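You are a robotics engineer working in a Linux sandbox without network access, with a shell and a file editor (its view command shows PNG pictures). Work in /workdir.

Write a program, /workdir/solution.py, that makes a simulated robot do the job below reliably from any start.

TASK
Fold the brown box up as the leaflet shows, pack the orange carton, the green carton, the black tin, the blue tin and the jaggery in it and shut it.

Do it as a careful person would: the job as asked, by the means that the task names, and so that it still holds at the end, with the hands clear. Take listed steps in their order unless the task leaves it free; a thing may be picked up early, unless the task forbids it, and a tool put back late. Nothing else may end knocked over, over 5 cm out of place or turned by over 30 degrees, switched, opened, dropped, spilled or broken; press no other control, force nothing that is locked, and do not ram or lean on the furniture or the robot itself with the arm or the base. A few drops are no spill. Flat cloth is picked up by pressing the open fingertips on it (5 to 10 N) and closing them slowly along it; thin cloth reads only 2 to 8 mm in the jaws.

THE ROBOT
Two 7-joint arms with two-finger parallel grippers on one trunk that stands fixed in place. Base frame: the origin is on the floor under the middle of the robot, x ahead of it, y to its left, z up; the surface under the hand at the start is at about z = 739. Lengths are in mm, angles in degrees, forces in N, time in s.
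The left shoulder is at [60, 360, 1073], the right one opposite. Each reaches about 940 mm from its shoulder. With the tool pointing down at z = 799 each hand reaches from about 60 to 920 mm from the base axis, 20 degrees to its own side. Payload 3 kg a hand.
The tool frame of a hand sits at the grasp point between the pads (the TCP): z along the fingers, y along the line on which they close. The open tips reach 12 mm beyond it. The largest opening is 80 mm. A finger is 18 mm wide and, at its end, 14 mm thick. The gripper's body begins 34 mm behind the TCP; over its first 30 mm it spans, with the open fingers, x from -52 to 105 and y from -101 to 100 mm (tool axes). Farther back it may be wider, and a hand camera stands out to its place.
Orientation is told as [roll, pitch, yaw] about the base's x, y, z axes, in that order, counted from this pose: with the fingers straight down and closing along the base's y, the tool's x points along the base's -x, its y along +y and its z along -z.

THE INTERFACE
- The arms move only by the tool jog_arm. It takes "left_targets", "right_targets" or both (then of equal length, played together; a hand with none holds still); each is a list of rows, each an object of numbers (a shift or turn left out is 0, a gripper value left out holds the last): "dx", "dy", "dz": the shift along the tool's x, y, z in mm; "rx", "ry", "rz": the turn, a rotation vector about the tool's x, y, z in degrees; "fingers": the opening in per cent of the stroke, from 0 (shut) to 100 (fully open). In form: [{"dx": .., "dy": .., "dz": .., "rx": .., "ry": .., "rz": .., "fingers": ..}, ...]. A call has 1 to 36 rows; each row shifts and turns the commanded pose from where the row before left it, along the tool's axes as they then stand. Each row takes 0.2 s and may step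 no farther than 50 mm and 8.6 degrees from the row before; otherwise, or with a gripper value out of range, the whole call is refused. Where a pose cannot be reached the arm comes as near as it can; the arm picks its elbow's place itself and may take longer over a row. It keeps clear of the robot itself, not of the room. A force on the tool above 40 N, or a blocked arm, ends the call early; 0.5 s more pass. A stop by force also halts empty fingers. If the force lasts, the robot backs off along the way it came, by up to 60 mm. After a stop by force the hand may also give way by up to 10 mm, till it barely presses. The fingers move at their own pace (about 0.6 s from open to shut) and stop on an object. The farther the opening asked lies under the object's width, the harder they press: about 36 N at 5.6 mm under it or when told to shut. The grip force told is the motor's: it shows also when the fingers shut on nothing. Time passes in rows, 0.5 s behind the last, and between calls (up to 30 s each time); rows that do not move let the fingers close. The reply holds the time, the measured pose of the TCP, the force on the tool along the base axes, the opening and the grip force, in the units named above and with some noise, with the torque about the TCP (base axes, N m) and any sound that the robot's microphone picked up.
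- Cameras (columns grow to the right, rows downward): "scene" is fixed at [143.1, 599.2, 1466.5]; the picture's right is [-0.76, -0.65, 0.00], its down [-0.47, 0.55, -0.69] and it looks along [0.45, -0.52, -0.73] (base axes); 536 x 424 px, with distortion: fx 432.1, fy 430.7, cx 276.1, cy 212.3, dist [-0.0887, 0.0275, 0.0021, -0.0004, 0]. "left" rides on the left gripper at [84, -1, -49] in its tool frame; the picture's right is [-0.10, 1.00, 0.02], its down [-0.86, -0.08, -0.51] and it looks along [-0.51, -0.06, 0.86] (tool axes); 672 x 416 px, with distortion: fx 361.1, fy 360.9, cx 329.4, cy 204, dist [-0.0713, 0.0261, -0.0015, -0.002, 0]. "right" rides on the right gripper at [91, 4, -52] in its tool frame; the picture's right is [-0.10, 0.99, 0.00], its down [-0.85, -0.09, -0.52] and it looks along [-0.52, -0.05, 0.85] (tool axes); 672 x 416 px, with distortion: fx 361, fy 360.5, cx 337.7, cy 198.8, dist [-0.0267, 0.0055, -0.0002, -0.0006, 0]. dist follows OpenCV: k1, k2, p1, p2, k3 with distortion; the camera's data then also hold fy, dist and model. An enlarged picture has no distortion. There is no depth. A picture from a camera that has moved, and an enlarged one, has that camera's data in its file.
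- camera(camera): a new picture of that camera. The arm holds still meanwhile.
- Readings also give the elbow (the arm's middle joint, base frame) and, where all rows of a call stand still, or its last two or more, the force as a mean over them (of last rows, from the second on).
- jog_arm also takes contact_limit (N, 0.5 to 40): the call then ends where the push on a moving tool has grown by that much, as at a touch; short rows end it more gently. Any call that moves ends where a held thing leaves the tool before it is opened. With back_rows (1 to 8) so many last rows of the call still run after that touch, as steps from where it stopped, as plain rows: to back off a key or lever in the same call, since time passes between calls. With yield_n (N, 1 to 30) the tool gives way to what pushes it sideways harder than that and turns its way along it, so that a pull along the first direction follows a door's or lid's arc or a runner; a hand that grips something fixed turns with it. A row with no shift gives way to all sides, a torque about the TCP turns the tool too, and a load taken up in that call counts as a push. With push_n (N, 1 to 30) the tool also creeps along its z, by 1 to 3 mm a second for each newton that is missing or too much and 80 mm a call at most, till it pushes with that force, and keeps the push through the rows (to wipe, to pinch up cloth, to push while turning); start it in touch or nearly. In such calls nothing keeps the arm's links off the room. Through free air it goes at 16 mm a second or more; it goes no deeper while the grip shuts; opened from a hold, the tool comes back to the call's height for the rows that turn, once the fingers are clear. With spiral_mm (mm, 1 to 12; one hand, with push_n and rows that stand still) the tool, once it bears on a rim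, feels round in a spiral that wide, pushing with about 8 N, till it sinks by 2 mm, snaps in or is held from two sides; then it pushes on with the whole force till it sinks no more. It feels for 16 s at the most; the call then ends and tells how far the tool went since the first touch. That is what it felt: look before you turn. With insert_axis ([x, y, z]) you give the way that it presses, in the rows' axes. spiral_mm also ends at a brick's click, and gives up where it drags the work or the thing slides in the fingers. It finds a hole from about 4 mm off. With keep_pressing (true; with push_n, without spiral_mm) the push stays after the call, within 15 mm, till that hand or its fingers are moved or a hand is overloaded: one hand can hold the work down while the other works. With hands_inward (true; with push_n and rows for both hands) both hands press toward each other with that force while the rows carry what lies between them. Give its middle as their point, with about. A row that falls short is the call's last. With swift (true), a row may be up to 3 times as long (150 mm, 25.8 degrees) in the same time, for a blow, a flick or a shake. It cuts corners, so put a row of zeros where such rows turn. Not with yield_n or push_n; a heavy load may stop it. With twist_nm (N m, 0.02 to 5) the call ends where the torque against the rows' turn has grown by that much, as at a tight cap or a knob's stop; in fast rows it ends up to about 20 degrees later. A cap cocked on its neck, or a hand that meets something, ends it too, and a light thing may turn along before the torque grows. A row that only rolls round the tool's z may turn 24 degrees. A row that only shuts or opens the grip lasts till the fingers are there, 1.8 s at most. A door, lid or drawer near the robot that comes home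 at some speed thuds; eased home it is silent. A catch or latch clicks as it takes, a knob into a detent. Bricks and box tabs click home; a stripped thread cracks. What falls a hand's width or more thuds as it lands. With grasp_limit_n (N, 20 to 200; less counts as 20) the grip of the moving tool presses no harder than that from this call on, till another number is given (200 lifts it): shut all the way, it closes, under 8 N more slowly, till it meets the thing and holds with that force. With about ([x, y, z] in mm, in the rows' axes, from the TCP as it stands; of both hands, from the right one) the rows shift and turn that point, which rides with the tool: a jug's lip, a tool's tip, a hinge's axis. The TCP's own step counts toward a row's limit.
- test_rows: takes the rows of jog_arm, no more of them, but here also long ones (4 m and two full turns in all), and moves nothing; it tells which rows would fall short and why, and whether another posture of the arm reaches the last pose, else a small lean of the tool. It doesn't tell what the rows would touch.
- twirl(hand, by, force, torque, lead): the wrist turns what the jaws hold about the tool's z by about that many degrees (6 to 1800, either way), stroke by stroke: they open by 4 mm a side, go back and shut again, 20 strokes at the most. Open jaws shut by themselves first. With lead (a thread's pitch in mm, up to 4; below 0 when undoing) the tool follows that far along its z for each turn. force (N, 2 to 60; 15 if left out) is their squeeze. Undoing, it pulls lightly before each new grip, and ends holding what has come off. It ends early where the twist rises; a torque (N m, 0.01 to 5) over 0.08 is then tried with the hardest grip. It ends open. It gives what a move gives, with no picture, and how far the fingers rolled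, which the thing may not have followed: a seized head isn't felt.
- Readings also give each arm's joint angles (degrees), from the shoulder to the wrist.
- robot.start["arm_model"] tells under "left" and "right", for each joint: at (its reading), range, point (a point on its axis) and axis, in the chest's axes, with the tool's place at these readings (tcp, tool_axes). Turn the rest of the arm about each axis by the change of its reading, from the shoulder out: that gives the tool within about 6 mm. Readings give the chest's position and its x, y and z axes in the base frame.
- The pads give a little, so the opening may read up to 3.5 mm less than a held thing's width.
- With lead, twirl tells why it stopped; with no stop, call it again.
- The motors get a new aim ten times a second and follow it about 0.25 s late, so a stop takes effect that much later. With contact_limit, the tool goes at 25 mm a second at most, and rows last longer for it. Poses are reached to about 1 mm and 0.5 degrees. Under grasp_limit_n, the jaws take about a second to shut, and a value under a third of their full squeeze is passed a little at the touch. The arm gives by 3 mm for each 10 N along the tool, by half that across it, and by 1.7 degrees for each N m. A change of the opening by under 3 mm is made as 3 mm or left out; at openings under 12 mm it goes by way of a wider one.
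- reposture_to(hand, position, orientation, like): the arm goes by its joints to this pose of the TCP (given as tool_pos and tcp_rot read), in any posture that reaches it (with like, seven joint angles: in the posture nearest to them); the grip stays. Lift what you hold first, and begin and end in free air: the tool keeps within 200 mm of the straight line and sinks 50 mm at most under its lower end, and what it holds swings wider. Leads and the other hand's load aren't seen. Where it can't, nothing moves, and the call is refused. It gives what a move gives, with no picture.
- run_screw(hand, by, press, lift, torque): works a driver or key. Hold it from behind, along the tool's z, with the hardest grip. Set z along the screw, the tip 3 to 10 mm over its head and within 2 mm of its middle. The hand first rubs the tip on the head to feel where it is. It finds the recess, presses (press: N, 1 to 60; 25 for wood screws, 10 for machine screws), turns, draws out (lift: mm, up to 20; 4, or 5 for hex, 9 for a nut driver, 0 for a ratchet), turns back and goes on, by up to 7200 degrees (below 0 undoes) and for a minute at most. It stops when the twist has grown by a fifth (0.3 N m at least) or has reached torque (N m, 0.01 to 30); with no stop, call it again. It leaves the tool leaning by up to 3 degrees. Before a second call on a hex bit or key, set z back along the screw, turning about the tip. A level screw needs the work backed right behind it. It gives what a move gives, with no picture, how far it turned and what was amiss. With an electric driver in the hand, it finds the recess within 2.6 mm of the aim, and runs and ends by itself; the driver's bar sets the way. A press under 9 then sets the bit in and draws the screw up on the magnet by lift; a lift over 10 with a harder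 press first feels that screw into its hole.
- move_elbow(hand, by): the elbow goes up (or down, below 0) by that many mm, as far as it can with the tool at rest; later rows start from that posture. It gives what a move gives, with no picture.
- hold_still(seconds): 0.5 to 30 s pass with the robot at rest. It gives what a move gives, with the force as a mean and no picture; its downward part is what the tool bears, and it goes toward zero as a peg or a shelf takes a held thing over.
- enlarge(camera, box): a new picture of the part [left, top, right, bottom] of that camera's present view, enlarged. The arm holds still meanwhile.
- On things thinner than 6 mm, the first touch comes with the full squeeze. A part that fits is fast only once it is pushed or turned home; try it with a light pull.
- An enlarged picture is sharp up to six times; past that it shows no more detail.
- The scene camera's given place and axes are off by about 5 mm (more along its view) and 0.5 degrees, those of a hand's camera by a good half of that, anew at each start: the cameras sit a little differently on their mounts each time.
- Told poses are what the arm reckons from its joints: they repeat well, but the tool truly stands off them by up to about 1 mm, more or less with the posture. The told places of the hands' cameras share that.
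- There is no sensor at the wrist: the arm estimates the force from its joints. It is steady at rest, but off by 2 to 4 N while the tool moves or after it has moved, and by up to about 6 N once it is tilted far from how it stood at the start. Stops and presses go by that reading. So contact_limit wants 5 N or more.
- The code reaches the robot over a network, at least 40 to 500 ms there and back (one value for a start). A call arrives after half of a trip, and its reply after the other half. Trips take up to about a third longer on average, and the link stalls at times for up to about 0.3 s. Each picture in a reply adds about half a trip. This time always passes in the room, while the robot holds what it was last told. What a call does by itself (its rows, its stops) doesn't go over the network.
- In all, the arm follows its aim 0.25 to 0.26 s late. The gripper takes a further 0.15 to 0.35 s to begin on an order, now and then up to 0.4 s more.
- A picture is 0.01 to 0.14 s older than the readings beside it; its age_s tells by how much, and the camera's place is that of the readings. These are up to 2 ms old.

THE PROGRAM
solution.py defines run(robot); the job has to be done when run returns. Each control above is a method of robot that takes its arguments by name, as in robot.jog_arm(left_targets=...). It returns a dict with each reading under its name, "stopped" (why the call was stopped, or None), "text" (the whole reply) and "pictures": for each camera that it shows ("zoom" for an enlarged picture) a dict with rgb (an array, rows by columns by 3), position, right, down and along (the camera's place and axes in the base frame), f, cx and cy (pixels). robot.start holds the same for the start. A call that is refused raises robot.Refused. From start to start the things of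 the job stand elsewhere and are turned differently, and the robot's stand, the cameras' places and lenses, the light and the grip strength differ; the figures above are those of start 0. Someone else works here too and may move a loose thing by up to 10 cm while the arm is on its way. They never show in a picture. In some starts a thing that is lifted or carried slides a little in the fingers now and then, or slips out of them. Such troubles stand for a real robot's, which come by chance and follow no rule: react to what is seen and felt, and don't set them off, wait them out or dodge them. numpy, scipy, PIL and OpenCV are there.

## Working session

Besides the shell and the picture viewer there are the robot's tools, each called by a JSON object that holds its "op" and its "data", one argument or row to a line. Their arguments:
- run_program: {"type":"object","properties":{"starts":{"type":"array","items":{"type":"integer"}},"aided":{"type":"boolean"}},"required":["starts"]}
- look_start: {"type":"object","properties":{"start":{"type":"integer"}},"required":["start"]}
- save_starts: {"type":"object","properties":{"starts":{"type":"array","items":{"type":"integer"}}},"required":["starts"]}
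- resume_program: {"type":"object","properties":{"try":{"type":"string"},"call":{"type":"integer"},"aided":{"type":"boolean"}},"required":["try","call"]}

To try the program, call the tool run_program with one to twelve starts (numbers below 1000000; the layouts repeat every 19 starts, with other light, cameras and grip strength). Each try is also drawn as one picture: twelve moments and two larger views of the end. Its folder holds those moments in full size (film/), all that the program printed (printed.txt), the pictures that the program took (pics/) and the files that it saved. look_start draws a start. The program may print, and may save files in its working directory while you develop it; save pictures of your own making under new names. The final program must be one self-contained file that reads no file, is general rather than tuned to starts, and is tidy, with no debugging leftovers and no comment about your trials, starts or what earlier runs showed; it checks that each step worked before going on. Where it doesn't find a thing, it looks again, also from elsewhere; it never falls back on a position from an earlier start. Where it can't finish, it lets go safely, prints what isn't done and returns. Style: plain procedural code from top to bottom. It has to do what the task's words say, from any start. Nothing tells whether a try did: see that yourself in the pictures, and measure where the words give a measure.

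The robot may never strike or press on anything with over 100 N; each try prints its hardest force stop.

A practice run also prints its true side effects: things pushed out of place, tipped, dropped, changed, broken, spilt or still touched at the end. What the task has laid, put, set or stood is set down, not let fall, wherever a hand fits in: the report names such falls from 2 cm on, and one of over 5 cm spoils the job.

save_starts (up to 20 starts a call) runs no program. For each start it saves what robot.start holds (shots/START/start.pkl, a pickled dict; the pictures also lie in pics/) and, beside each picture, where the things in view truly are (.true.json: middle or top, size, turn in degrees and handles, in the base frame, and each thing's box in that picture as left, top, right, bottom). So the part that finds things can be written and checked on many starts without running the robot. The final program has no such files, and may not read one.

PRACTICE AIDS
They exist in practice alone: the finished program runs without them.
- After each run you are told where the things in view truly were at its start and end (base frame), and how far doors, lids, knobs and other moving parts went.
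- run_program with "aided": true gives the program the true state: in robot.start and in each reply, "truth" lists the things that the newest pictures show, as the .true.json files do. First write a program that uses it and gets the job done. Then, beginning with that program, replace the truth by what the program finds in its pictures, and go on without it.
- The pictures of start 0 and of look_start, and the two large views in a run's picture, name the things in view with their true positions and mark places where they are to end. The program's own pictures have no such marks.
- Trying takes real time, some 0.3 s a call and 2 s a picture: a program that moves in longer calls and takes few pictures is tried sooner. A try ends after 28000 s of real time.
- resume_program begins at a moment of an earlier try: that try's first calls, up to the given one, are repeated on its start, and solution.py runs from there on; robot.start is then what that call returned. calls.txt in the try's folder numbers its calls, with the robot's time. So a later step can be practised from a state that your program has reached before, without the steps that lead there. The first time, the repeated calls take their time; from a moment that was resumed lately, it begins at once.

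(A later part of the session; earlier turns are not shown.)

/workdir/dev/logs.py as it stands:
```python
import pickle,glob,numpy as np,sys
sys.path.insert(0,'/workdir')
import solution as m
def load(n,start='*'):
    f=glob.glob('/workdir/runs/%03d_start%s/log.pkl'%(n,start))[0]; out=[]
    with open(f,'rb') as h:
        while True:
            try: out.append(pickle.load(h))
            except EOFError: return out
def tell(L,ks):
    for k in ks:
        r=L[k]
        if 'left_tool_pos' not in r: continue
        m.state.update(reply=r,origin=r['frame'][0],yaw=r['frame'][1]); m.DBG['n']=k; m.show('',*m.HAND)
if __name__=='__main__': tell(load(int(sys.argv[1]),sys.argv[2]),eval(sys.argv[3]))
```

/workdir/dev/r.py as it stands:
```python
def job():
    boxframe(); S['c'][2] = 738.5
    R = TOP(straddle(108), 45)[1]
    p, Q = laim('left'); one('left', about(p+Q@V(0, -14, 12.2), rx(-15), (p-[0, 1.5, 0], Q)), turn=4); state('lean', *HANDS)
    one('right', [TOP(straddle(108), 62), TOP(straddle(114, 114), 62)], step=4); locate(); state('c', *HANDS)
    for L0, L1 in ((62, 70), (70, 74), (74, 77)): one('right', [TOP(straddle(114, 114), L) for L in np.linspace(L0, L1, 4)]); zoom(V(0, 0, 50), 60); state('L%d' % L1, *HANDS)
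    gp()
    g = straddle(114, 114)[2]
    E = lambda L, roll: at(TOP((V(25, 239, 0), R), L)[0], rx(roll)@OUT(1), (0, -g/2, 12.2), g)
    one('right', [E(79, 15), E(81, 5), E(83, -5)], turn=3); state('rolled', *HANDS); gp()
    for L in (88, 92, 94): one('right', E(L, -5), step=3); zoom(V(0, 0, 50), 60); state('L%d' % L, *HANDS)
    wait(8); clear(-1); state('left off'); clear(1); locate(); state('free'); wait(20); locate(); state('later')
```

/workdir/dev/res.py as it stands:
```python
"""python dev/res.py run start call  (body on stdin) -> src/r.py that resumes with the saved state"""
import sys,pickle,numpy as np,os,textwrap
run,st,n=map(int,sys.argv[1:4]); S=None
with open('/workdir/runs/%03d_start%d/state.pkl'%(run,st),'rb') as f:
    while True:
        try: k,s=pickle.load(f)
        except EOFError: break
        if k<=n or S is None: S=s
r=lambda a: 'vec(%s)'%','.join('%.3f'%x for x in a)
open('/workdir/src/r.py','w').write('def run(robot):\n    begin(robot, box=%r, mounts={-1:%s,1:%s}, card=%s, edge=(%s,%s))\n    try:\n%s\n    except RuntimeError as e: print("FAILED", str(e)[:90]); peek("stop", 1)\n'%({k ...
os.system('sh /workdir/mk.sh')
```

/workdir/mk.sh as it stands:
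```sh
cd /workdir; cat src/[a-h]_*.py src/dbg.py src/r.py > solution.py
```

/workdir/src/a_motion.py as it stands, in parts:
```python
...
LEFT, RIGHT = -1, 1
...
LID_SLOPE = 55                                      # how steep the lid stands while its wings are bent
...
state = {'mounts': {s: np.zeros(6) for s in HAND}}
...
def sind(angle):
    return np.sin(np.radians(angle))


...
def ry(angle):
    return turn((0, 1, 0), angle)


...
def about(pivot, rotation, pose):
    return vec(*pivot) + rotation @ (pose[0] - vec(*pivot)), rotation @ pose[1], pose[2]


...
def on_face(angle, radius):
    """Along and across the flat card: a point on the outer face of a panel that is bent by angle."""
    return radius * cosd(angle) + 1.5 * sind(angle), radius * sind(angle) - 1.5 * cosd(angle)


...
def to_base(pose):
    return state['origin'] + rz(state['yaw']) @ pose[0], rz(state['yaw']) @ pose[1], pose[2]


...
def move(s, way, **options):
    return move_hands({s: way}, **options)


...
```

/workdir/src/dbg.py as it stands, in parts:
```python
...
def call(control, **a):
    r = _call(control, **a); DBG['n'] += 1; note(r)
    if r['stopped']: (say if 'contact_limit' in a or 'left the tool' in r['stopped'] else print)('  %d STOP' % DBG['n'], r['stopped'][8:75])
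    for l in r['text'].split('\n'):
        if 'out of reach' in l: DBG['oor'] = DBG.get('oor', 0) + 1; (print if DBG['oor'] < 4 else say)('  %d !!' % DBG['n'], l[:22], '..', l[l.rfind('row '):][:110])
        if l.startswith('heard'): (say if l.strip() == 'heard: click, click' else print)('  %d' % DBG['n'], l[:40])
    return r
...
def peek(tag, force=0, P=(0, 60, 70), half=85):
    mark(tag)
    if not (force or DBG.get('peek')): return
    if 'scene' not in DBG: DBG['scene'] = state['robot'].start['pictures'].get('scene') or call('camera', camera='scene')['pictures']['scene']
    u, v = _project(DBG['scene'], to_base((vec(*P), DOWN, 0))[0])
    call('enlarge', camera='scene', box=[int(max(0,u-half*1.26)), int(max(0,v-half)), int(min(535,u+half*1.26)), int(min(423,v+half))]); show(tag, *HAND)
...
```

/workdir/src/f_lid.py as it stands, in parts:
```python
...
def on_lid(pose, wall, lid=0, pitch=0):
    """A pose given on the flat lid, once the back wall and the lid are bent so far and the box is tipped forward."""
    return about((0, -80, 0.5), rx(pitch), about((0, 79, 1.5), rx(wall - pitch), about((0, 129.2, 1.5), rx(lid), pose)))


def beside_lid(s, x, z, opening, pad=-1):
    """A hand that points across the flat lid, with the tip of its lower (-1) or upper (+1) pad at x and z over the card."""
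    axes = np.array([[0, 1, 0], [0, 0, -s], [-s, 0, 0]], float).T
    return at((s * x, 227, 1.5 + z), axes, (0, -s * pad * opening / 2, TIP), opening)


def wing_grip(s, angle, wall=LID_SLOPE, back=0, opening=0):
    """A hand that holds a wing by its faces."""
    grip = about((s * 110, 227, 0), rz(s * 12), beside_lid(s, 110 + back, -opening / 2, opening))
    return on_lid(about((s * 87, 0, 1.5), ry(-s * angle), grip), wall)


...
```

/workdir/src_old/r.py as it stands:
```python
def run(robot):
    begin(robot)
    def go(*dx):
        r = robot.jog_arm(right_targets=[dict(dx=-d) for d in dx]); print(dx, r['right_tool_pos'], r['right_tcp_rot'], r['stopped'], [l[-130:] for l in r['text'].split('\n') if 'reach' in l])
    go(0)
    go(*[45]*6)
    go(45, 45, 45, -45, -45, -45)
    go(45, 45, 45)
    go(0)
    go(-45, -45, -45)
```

```bash
cd /workdir/runs; cat 082_start64/notes.txt 082_start13/notes.txt; echo; cat 082_start67/notes.txt | tail -n +11; cd ../dev; python logs.py 82 67 "range(250,267)" | cut -c1-110; sed -n 251,266p ../runs/082_start67/calls.txt | tr '\n' ' '
```

```text
  13 STOP in row 8 (left hand): the force on the tool changed by as much as w
23 t49 box 508,197,-86 m0.92 err 0,-0,0,-0
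32 t70 box 517,203,-79 m0.93 err 0,-0,0,-0
41 t92 box 513,202,-85 m0.92 err -1,-1,0,-0
50 t111 box 516,203,-79 m0.93 err 0,-1,0,-0
59 t131 box 514,201,-86 m0.92 err 1,-1,0,-1
68 t150 box 517,203,-79 m0.93 err 1,-1,0,0
77 t170 box 513,203,-85 m0.93 err 1,-0,0,-0
86 t191 box 515,203,-79 m0.93 err 0,-1,0,-0
  13 STOP in row 8 (left hand): the force on the tool changed by as much as w
24 t52 box 564,204,-17 m0.94 err -0,-1,0,-0

185 t385 box 446,153,-76 m0.90 err -1,-1,-0,0 FW=19
  200 heard: click, click
214 t454 box 443,153,-77 m0.91 err -1,-0,-0,0 FW=91 WT=79/83 IW=84/96
234 t498 box 443,153,-77 m0.91 err -1,0,-0,0 RBE=93
255 t542 box 443,153,-77 m0.90 err -1,-0,-0,0 LBE=95
281 t601 box 444,155,-76 m0.89 err -1,0,-0,-0 BW=0 LW=0 RW=1 FL=0
336 t752 box 437,161,-76 m0.88 err -1,-0,-0,-0 BW=40 LW=97 RW=40 FL=48
364 t823 box 438,160,-76 m0.87 err -1,0,-0,0 RW=96
 373 bla (517,80) m0.73 e-1,0,-1; 375 bla (517,79) m0.73 e-2,0,-1; 387 bla (-31,-39) m0.69 e-0,-0,-1; 394 bla (-56,-38) m0.62 e-2,-0,-1
 396 blu (460,-25) m0.60 e-1,-1,-1; 398 blu (459,-25) m0.68 e-1,0,-1; 410 blu (33,-40) m0.63 e-1,0,-1; 417 blu (57,-38) m0.58 e1,0,-1
 419 ora (339,47) m0.86 e0,0,-0; 421 ora (338,46) m0.86 e-1,1,-0;  429 STOP in row 6 (right hand): the force on the tool changed by as much as 
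 433 ora (-31,32) m0.84 e0,0,1; 440 ora (-56,32) m0.86 e0,0,-1
 442 gre (414,115) m0.81 e0,-1,1; 444 gre (413,116) m0.79 e0,0,-0; 456 gre (32,32) m0.82 e0,0,1; 463 gre (56,32) m0.81 e0,0,-0
 465 jag (547,-21) m0.87 e0,0,0; 467 jag (546,-22) m0.75 e-1,0,-1; 479 jag (-0,-1) m0.74 e0,0,0;486 t999 box 438,160,-76 m0.84 err -1,0,-0,-0 LBE=100/94 BW=42 LID=-1
526 t1091 box 436,152,-76 m0.80 err -1,0,-0,0 LBE=101/90 BW=88 FL=46/86 LID=94
250 : l(-140.4,50.2,279.3)F(1,4,1)g80.0 r(251.7,20.0,169.9)F(-2,2,0)g79.8
251 : l(-140.3,50.1,279.4)F(-2,3,-1)g80.0 r(139.5,49.8,279.4)F(-2,2,1)g79.8
252 : l(-140.2,50.1,279.4)F(-2,3,-1)g80.0 r(140.0,49.9,279.4)F(-1,1,1)g79.8
255 : l(-140.3,50.8,279.5)F(-3,3,-0)g80.0 r(92.1,-46.6,109.4)F(-1,-1,3)g39.8
256 : l(-140.2,50.8,279.5)F(-2,3,-0)g80.0 r(91.8,-46.1,27.8)F(-2,1,1)g39.8
257 : l(-140.2,50.9,279.5)F(-2,3,-1)g80.0 r(91.8,-46.1,27.8)F(-2,1,1)g2.9
258 : l(-140.2,50.9,279.5)F(-2,3,-0)g80.0 r(92.0,-68.5,43.4)F(2,4,3)g2.9
259 : l(-240.0,45.1,220.0)F(1,1,2)g60.1 r(91.7,-68.8,43.3)F(2,2,6)g2.9
260 : l(-212.2,171.3,177.6)F(1,-1,-1)g60.1 r(91.8,-68.8,43.2)F(0,2,4)g2.9
261 : l(-104.3,163.6,188.0)F(1,1,0)g30.0 r(91.9,-68.7,43.2)F(0,3,4)g2.9
262 : l(-104.4,52.9,148.0)F(2,2,1)g30.0 r(89.3,-47.8,38.5)F(3,-7,29)g2.9
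263 : l(-104.4,52.7,147.7)F(3,1,2)g30.0 r(89.0,-46.3,38.2)F(1,-4,27)g2.9
264 : l(-121.8,165.6,124.4)F(3,2,-0)g2.0 r(89.2,-46.2,38.1)F(-1,-2,25)g2.9
265 : l(-122.3,166.1,124.6)F(2,2,-0)g0.0 r(89.1,-46.0,38.0)F(-0,-2,24)g2.9
251 540.2 s reposture_to 252 542.1 s jog_arm 253 542.9 s jog_arm 254 543.0 s camera 255 543.2 s camera 256 547.1 s jog_arm 257 548.9 s jog_arm 258 550.1 s jog_arm 259 552.0 s jog_arm 260 553.2 s jog_arm 261 558.0 s reposture_to 262 560.9 s jog_arm 263 564.5 s jog_arm 264 573.0 s hold_still 265 575.8 s jog_arm 266 577.1 s jog_arm 
```

View /workdir/runs/082_start67/film.png

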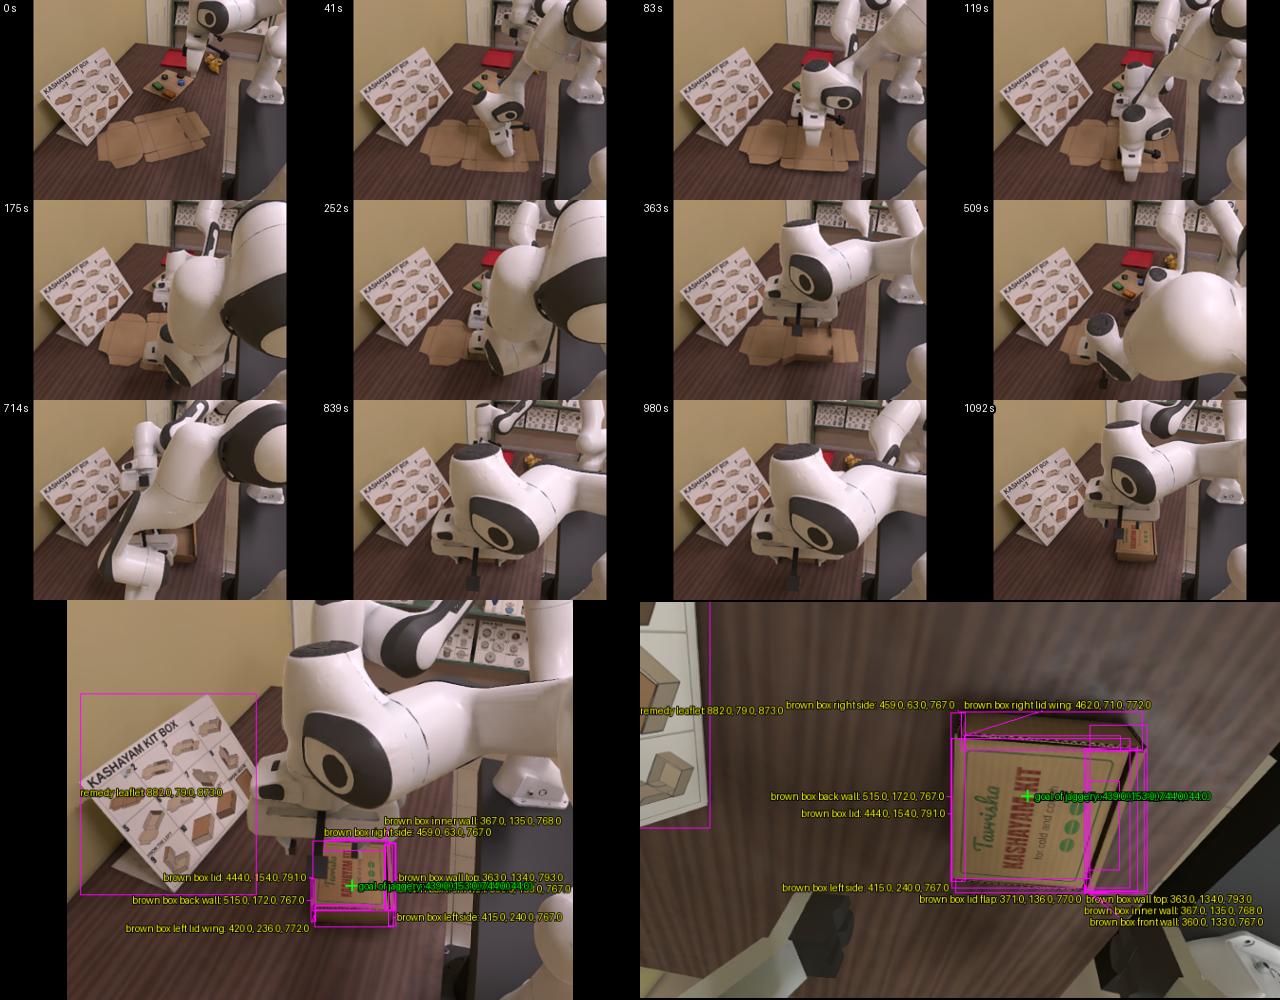

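```bash
cd /workdir/runs; grep -H "W=\|STOP" 082_start{9,74}/notes.txt | grep "LW\|RW\|STOP" | cut -c1-150; cd ../dev; python logs.py 82 67 "range(283,306)" | cut -c1-110; python - <<'E'
from logs import *
for st in (9,67,74):
    L=load(82,st); print(st,max(r.get('left_finger_force') or 0 for r in L),max(r.get('right_finger_force') or 0 for r in L))
E
```

```text
082_start9/notes.txt:  13 STOP in row 8 (left hand): the force on the tool changed by as much as w
082_start9/notes.txt:308 t728 box 431,183,-76 m0.92 err -0,0,0,0 BW=39 LW=95 RW=97 FL=47
082_start9/notes.txt: 340 blu (353,59) m0.72 e2,0,-4; 342 blu (352,56) m0.82 e-1,0,-1;  350 STOP in row 6 (right hand): the force on the tool changed 
082_start74/notes.txt:  13 STOP in row 7 (left hand): the force on the tool changed by as much as w
082_start74/notes.txt:  263 STOP in row 28 (right hand): the held thing left the tool; the commanded
082_start74/notes.txt:  277 STOP in row 29 (left hand): the held thing left the tool; the commanded 
082_start74/notes.txt:297 t745 box 531,201,-84 m0.81 err -1,1,-1,-0 BW=41 LW=95 RW=93 FL=52
082_start74/notes.txt:521 t1197 box 565,202,-84 m0.89 err -0,1,-1,-0 LW=87/95 FL=48/87 LID=93
283 : l(-137.7,49.5,280.1)F(-1,4,0)g80.0 r(92.1,-46.0,27.4)F(-1,0,0)g2.9
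284 : l(-137.7,49.5,280.1)F(-1,4,0)g80.0 r(91.9,-67.8,42.4)F(1,1,-1)g2.9
285 : l(-239.9,44.8,219.8)F(-1,1,2)g60.1 r(91.5,-68.1,42.3)F(1,1,0)g2.9
286 : l(-211.5,171.1,177.6)F(-1,1,-1)g60.1 r(91.7,-67.9,42.1)F(1,0,0)g2.9
287 : l(-104.4,164.0,188.5)F(1,2,-2)g30.0 r(91.5,-68.0,42.2)F(0,2,0)g2.9
288 : l(-104.0,52.5,147.4)F(1,3,-0)g30.2 r(91.7,-46.4,27.8)F(-2,0,3)g2.9
289 : l(-103.7,52.9,147.9)F(0,3,1)g30.2 r(91.4,-46.4,27.8)F(-2,0,2)g2.9
290 : l(-119.2,164.8,123.0)F(5,-2,0)g3.6 r(89.8,-45.5,29.7)F(-4,5,2)g2.9
291 : l(-120.0,165.5,123.2)F(4,-1,0)g3.2 r(90.1,-45.8,29.3)F(-3,4,1)g2.9
292 : l(-122.1,166.5,124.1)F(0,1,0)g2.9 r(88.7,-45.3,29.9)F(-1,1,0)g39.8
293 : l(-122.0,166.5,124.1)F(0,2,-0)g2.9 r(92.3,-46.2,113.1)F(-0,1,1)g39.8
294 : l(-122.0,166.5,124.0)F(-0,1,1)g2.9 r(240.4,45.7,219.6)F(-0,2,1)g59.8
295 : l(-122.1,166.5,124.1)F(1,-0,0)g2.9 r(232.7,107.0,162.4)F(-0,2,1)g59.8
296 : l(-122.1,166.5,124.0)F(1,0,1)g2.9 r(121.8,165.8,124.6)F(-0,2,1)g59.8
297 : l(-122.0,166.4,124.1)F(1,0,1)g2.9 r(121.9,165.7,124.8)F(0,2,2)g2.1
298 : l(-100.0,140.5,143.0)F(-2,1,4)g2.9 r(101.3,139.7,142.2)F(2,3,-0)g2.2
299 : l(-100.4,139.8,143.1)F(-1,1,4)g2.9 r(100.7,139.6,142.2)F(-0,2,-1)g2.2
300 : l(-117.2,152.2,133.9)F(-1,1,3)g2.9 r(117.7,151.2,134.6)F(2,1,0)g2.2
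301 : l(-116.4,152.3,133.8)F(-0,-0,2)g2.9 r(117.5,151.7,134.3)F(-0,3,0)g30.2
302 : l(-116.7,152.5,133.6)F(-1,1,1)g2.9 r(157.7,172.5,116.4)F(-1,1,1)g50.2
303 : l(-126.4,153.1,133.8)F(-16,0,2)g2.9 r(69.3,162.5,124.0)F(16,3,1)g16.4
304 : l(-126.5,153.0,133.8)F(-17,0,2)g2.9 r(69.1,162.5,123.8)F(17,3,1)g16.4
305 : l(-116.8,152.6,133.5)F(-1,-0,2)g2.9 r(88.5,150.6,131.7)F(1,1,1)g47.2
9 22.5 22.7
67 33.6 34.0
74 24.7 24.6
```

```bash
cd /workdir; python dev/res.py 82 67 302 <<'E'
DBG['peek']=1; s,wall=RIGHT,LID_SLOPE
state['aim'][LEFT]=to_base(wing_grip(LEFT,30))
def at_edge(angle):
    x, z, early = 87 + on_face(angle, 41)[0], 41 * sind(angle), np.interp(angle, (55, 85), (1, 0))
    return about((s * x, 0, 1.5 + z), ry(-s * 12 * early), beside_lid(s, x, z - 8 + 3 * early, 50, 1))
def at_face(angle):
    x, z = on_face(angle, 33)
    return beside_lid(s, 87 + x, z, z + np.interp(angle, (100, 125), (17, 2)), 1)
call('camera',camera='right'); peek('pre')
for a in (35,50,65,80,95,110,125,140):
    move(s,[on_lid((at_edge if b<90 else at_face)(b),wall) for b in (a-10,a-5,a)],step=8); call('camera',camera='right'); peek('a%d'%a)
E
```

```text
(no output)
```

{"op": "resume_program", "data": {
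  "try": "082_start67",
  "call": 303,
  "aided": true
}}

```text
start 67: the program ran to its end; ended at 683 s after 27 calls; force stops 0; side effects: remedy box lid is still touched; remedy box left dust is still touched; remedy box right dust is still touched; picture: runs/083_start67/film.png
truly, at the start (base frame, mm): brown box middle [497.0, 96.0, 742.0], turned -54.0 degrees; orange carton middle [565.0, -157.0, 758.0], turned -22.0 degrees; brown box inside top [498.0, 97.0, 744.0], turned -54.0 degrees; green carton middle [650.0, -212.0, 758.0], turned -37.0 degrees; black tin middle [642.0, -322.0, 758.0], turned 122.0 degrees; blue tin middle [526.0, -291.0, 758.0], turned 32.0 degrees; jaggery middle [550.0, -375.0, 758.0], turned -29.0 degrees; remedy board middle [598.0, -275.0, 744.0], turned -16.0 degrees; brown box front wall middle [412.0, 35.0, 742.0], turned to -0.0 degrees (shut 90.0, open 0.0); brown box wall top middle [389.0, 19.0, 742.0], turned to -0.0 degrees (shut 90.0, open 0.0); brown box inner wall middle [367.0, 3.0, 742.0], turned to -0.0 degrees (shut 90.0, open 0.0); brown box left front ear middle [344.0, 130.0, 742.0], turned to -0.0 degrees (shut 90.0, open 0.0); brown box right front ear middle [480.0, -60.0, 742.0], turned to -0.0 degrees (shut 90.0, open 0.0); yellow towel middle [369.0, -611.0, 761.0], its own corners [[397.0, -719.0, 742.0], [444.0, -662.0, 755.0], [308.0, -488.0, 742.0], [402.0, -684.0, 784.0]], 18% lying open; brown box left side middle [429.0, 191.0, 742.0], turned to 0.0 degrees (shut 90.0, open 0.0); brown box right side middle [565.0, 2.0, 742.0], turned to 0.0 degrees (shut 90.0, open 0.0)
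truly, at the end (base frame, mm): brown box middle [443.0, 163.0, 744.0], turned -75.0 degrees; orange carton middle [565.0, -157.0, 758.0], turned -22.0 degrees; brown box inside top [444.0, 163.0, 746.0], turned -75.0 degrees; green carton middle [650.0, -212.0, 758.0], turned -37.0 degrees; black tin middle [642.0, -322.0, 758.0], turned 122.0 degrees; blue tin middle [526.0, -291.0, 758.0], turned 32.0 degrees; jaggery middle [550.0, -375.0, 758.0], turned -29.0 degrees; brown box left lid wing middle [557.0, 299.0, 855.0], turned to 29.4 degrees (shut 90.0, open 0.0); brown box right lid wing middle [608.0, 100.0, 855.0], turned to 36.7 degrees (shut 90.0, open 0.0); brown box lid middle [589.0, 201.0, 846.0], turned to 1.3 degrees (shut 90.0, open 0.0); brown box lid flap middle [641.0, 214.0, 924.0], turned to 0.0 degrees (shut 90.0, open 0.0); brown box right back ear middle [530.0, 120.0, 770.0], turned to 93.9 degrees (shut 90.0, open 0.0); brown box left back ear middle [497.0, 242.0, 770.0], turned to 94.4 degrees (shut 90.0, open 0.0); brown box back wall middle [534.0, 187.0, 766.0], turned to 53.0 degrees (shut 90.0, open 0.0); brown box right side middle [466.0, 74.0, 769.0], turned to 89.5 degrees (shut 90.0, open 0.0); brown box left side middle [419.0, 250.0, 770.0], turned to 91.2 degrees (shut 90.0, open 0.0)
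truly, parts that move: brown box front wall turns from 90 (shut) to 0 (open) degrees: -0 at the start, -0 to 90.5 on the way, 89.5 at the end; brown box wall top turns from 90 (shut) to 0 (open) degrees: -0 at the start, -0.2 to 98.3 on the way, 83 at the end; brown box inner wall turns from 90 (shut) to 0 (open) degrees: -0 at the start, -0 to 108.3 on the way, 96.1 at the end; brown box left front ear turns from 90 (shut) to 0 (open) degrees: -0 at the start, -61.3 to 154.9 on the way, 89.6 at the end; brown box right front ear turns from 90 (shut) to 0 (open) degrees: -0 at the start, -57.7 to 154.2 on the way, 89.6 at the end; brown box left side turns from 90 (shut) to 0 (open) degrees: 0 at the start, -0.1 to 155.5 on the way, 91.2 at the end; brown box right side turns from 90 (shut) to 0 (open) degrees: 0 at the start, 0 to 154.4 on the way, 89.5 at the end; brown box left back ear turns from 90 (shut) to 0 (open) degrees: 0 at the start, -61.2 to 159.4 on the way, 94.4 at the end
3 pre: l(-116.7,152.3,133.8)F(-1,1,1)g2.9 r(157.7,172.6,116.2)F(-1,1,1)g50.2 box(-3,2,4)y2t1 LW=27 RW=34 LID=2 LBE=94 RBE=94 BW=53 LS=91 RS=90
6 a35: l(-116.7,152.3,133.8)F(-1,1,1)g2.9 r(139.7,166.3,120.7)F(1,2,2)g50.2
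9 a50: l(-116.6,152.3,133.8)F(-1,1,1)g2.9 r(133.1,159.9,125.4)F(2,1,-0)g50.2 LW=28
12 a65: l(-116.7,152.2,133.9)F(-1,1,1)g2.9 r(122.6,156.8,127.5)F(0,0,2)g50.2
15 a80: l(-116.6,152.4,133.8)F(-1,1,2)g2.9 r(108.8,156.6,127.9)F(-1,2,1)g50.2
18 a95: l(-116.7,152.3,133.7)F(-1,0,2)g2.9 r(98.2,157.4,127.2)F(-2,-1,1)g50.2
21 a110: l(-116.7,152.3,133.8)F(-1,-0,2)g2.9 r(89.6,155.4,129.0)F(-1,1,0)g42.2
24 a125: l(-116.7,152.3,133.8)F(-1,-0,2)g2.9 r(82.1,152.7,130.2)F(-1,3,1)g30.2 box(-5,0,4)y1t1 LW=29 LID=1
27 a140: l(-119.0,152.4,133.8)F(-5,-0,2)g2.9 r(78.4,156.5,128.4)F(5,1,-1)g23.7 box(-8,1,4)y1t1 RW=37
```

```bash
cd /workdir && : > src/r.py && cat mk.sh && wc -l src/*.py && cat src/a_motion.py
```

```text
cd /workdir; cat src/[a-h]_*.py src/dbg.py src/r.py > solution.py
  262 src/a_motion.py
  250 src/b_vision.py
   62 src/c_things.py
  165 src/d_place.py
   63 src/dbg.py
  171 src/e_tray.py
  212 src/f_lid.py
  143 src/g_pack.py
   66 src/h_run.py
    0 src/r.py
 1394 total
"""Folds the mailer box in the leaflet's order, packs the five things into it and shuts it.

Places are in mm in the box's frame: the origin lies on the table under the middle of the box's floor,
x points to its right side, y toward the lid, z up. s is -1 for the left and +1 for the right hand or side.
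A pose is (position, axes, opening); an opening of None leaves the fingers as they are.
"""
import contextlib
import functools
import re

import cv2
import numpy as np
from scipy import ndimage
from scipy.optimize import least_squares
from scipy.spatial.transform import Rotation

LEFT, RIGHT = -1, 1
HAND = {LEFT: 'left', RIGHT: 'right'}
FRONT, BACK = -1, 1
END = {FRONT: 'front', BACK: 'back'}
DOWN = np.diag([-1.0, 1.0, -1.0])
TIP = 12.2                                          # the fingertips' reach beyond the TCP
UPRIGHT_POSTURE = {LEFT: [-93, 28, 85, 142, -42, 44, -56], RIGHT: [-19, 20, 51, 128, -23, 42, -52]}  # joint angles that keep the elbows apart
LEVEL_POSTURE = [20, 55, -15, 95, 100, 100, 75]     # joint angles for a hand that points across the box
LOOKOUTS = np.array([(140, 50, 280), (190, 20, 380), (150, 90, 330)])   # where the hands stand to look at the box

SETTING_TIME = 8                                    # how long a crease is held bent, so that it takes a set
LID_SLOPE = 55                                      # how steep the lid stands while its wings are bent

STAND_FRONT = 210                                   # how far the robot's own stand reaches ahead
MAP_MIDDLE, MAP_CELLS, MAP_PITCH = (600, 130), 100, 5
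WORKING_PLACE, WORKING_LEEWAY = (475, 160, -76), (55, 50, 7)    # x, y and turn at which both arms reach all of the box
RIGHT_HALF = np.array([620, -220])                  # the middle of the table before the right arm
HANDS_ROOM = np.array([(168, -60, 0), (168, 0, 0), (168, 70, 0), (155, -140, 0), (155, 140, 0), (-180, 325, 0), (70, 320, 0)])

# Usual sizes, and the girth at some heights over the foot.
CARTON = dict(round=False, length=70.5, width=42.5, girths={0: 1, 20: 1})
TIN = dict(round=True, length=44, width=44, girths={0: 1, 20: 1})
LUMP = dict(round=True, length=52.5, width=52.5, girths={0: 1, 12: 1, 20: 0.73})
# Colours against the card's, as shade, red over green and blue over green, with their spreads.
THINGS = {'orange carton': dict(CARTON, tint=(-0.22, 0.36, -0.5), spread=(0.35, 0.11, 0.45)),
          'green carton': dict(CARTON, tint=(-0.32, -0.7, -0.27), spread=(0.35, 0.22, 0.22)),
          'black tin': dict(TIN, tint=(-0.9, -0.13, 0.2), spread=(0.4, 0.07, 0.17)),
          'blue tin': dict(TIN, tint=(-0.27, -0.65, 0.84), spread=(0.35, 0.27, 0.22)),
          'jaggery': dict(LUMP, tint=(-0.68, 0.07, 0.13), spread=(0.28, 0.07, 0.13))}
ON_BOARD, ELSEWHERE = 8, 3                          # heights on which a thing lies

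PLACE = ('x', 'y', 'yaw')
DIRECTIONS = 12
FAINT_EDGE = 0.012

state = {'mounts': {s: np.zeros(6) for s in HAND}}


# ---------------------------------------------------------------- geometry

def vec(*values):
    return np.array(values, float)


def sind(angle):
    return np.sin(np.radians(angle))


def cosd(angle):
    return np.cos(np.radians(angle))


def turn(axis, angle):
    return cv2.Rodrigues(vec(*axis) * np.radians(angle))[0]


def rx(angle):
    return turn((1, 0, 0), angle)


def ry(angle):
    return turn((0, 1, 0), angle)


def rz(angle):
    return turn((0, 0, 1), angle)


def ramp(first, last, step):
    return np.linspace(first, last, int(np.ceil(abs(last - first) / step)) + 1)


def at(place, axes, point=(0, 0, 0), opening=None):
    """The pose that puts a point of the tool at a place."""
    return vec(*place) - axes @ vec(*point), axes, opening


def about(pivot, rotation, pose):
    return vec(*pivot) + rotation @ (pose[0] - vec(*pivot)), rotation @ pose[1], pose[2]


def shifted(pose, x=0, y=0, z=0):
    return pose[0] + vec(x, y, z), pose[1], pose[2]


def with_opening(pose, opening):
    return pose[0], pose[1], opening


def outward(s, lean=0):
    """Axes of a hand that points down and closes along y, with its camera and its lean to side s."""
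    return ry(s * lean) @ rz(90 + 90 * s) @ DOWN


def on_face(angle, radius):
    """Along and across the flat card: a point on the outer face of a panel that is bent by angle."""
    return radius * cosd(angle) + 1.5 * sind(angle), radius * sind(angle) - 1.5 * cosd(angle)


def shoulder(s):
    return vec(60, -360 * s)


def to_base(pose):
    return state['origin'] + rz(state['yaw']) @ pose[0], rz(state['yaw']) @ pose[1], pose[2]


def to_box(pose):
    return rz(-state['yaw']) @ (pose[0] - state['origin']), rz(-state['yaw']) @ pose[1], pose[2]


# ---------------------------------------------------------------- motion

def require(condition, trouble):
    if not condition:
        raise RuntimeError(trouble)


def call(control, **arguments):
    reply = getattr(state['robot'], control)(**arguments)
    if 'left_tool_pos' in reply:
        state['reply'] = reply
    state['clicks'] += sum(line.count('click') for line in reply['text'].split('\n') if line.startswith('heard'))
    return reply


def reading(s, name):
    return np.array(state['reply'][HAND[s] + '_' + name], float)


def measured(s):
    axes = Rotation.from_euler('xyz', reading(s, 'tcp_rot'), degrees=True).as_matrix() @ DOWN
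    return to_box((reading(s, 'tool_pos'), axes, None))


def aim(s):
    return to_box(state['aim'][s])


def cut_up(ways, step, swing):
    """Cuts the ways of the hands into equally many short steps."""
    steps, now = {s: [] for s in ways}, {s: aim(s) for s in ways}
    for k in range(max(map(len, ways.values()))):
        goal = {s: way[min(k, len(way) - 1)] for s, way in ways.items()}
        shift = {s: goal[s][0] - now[s][0] for s in ways}
        spin = {s: Rotation.from_matrix(now[s][1].T @ goal[s][1]).as_rotvec(degrees=True) for s in ways}
        count = 1 + int(max(max(np.linalg.norm(shift[s]) / step, np.linalg.norm(spin[s]) / swing) for s in ways) * 0.999)
        for s in ways:
            steps[s] += [(now[s][0] + shift[s] * part, now[s][1] @ turn(spin[s], part), goal[s][2])
                         for part in np.arange(1, count + 1) / count]
        now = goal
    return steps


def as_rows(start, steps):
    rows = []
    for (place, axes, _), (next_place, next_axes, opening) in zip([start] + steps, steps):
        change = np.r_[axes.T @ (next_place - place), Rotation.from_matrix(axes.T @ next_axes).as_rotvec(degrees=True)]
        rows.append(dict(zip(('dx', 'dy', 'dz', 'rx', 'ry', 'rz'), change.tolist())))
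        if opening is not None:
            rows[-1]['fingers'] = float(np.clip(opening / 0.8, 0, 100))
    return rows


def move_hands(ways, step=40, swing=8, rewind=1, **options):
    """Moves the hands along their ways. Returns False where a touch that was asked for, or a lost load, ended the move.

    Where card slips from between the fingers, the hands take up their ways again rewind steps earlier.
    """
    ways = {s: way if isinstance(way, list) else [way] for s, way in ways.items()}
    for _ in range(30):
        ways = cut_up(ways, step, swing)
        count = max(map(len, ways.values()))
        reply = call('jog_arm', **{HAND[s] + '_targets': as_rows(aim(s), ways[s][:36]) for s in ways}, **options)
        short = re.findall(r'(\w+) hand out of reach.*row (\d+).*short by ([\d.]+) mm and ([\d.]+) deg', reply['text'])
        done = min(int(short[0][1]) if short else 36, count)
        for s in ways:
            state['aim'][s] = to_base(ways[s][done - 1])
        for hand, _, distance, angle in short:
            s = LEFT if hand == 'left' else RIGHT
            state['aim'][s] = to_base(measured(s))
            require(float(distance) < 15 and float(angle) < 12, 'a pose is out of reach')
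        if reply['stopped']:
            # A stop makes both hands give way, so the hand at rest is sent back to its place too.
            for s in HAND:
                ways.setdefault(s, [with_opening(aim(s), None)] * count)
                state['aim'][s] = to_base(measured(s))
            slipped = 'left the tool' in reply['stopped']
            require(slipped or 'contact_limit' in options, reply['stopped'])
            if rewind is None or not slipped:
                return False
            done = min(int(re.search(r'row (\d+)', reply['stopped'] + ' row 36').group(1)), done)
            done, rewind = max(0, done - rewind), rewind // 2
        if done == count:
            return True
        ways = {s: way[done:] for s, way in ways.items()}
    raise RuntimeError('a move keeps being cut short')


def move(s, way, **options):
    return move_hands({s: way}, **options)


def set_fingers(s, opening, **options):
    move(s, with_opening(aim(s), opening), **options)
    return float(reading(s, 'opening'))


def wait(seconds):
    call('hold_still', seconds=seconds)


def repose(s, pose, posture):
    """Takes the arm by its joints to a pose in free air."""
    place, axes, _ = to_base(pose)
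    angles = Rotation.from_matrix(axes @ DOWN).as_euler('xyz', degrees=True)
    call('reposture_to', hand=HAND[s], position=place.tolist(), orientation=angles.tolist(), like=posture)
    state['aim'][s] = to_base(pose)


def raised(pose, height):
    return shifted(pose, z=max(0, height - pose[0][2]))


def reach(s, pose, height=110):
    """Goes up, across at a safe height and slowly down to a pose."""
    move(s, [raised(with_opening(aim(s), None), height), raised(pose, height)])
    move(s, pose, step=15)


def take_posture(s, posture=None):
    """Takes a hand beside the box, pointing down, and swings its elbow outward."""
    beside = to_box((vec(520, state['origin'][1] - s * 240, state['origin'][2] + 170), rz(-80) @ outward(s), 80))
    move(s, (beside[0], aim(s)[1], 80) if aim(s)[1][2, 2] > -0.5 else beside)
    repose(s, beside, posture or UPRIGHT_POSTURE[s])


def withdraw(s):
    """Lifts a hand out of the work and takes it to where its camera overlooks the box."""
    here = with_opening(aim(s), None)
    if here[0][2] < 270:
        move(s, [shifted(here, z=10), shifted(here, z=25), raised(shifted(here, z=25), 130)])
        take_posture(s)
        move(s, [raised(aim(s), 240), (LOOKOUTS[0] * (s, 1, 1), outward(s), 80)])
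```

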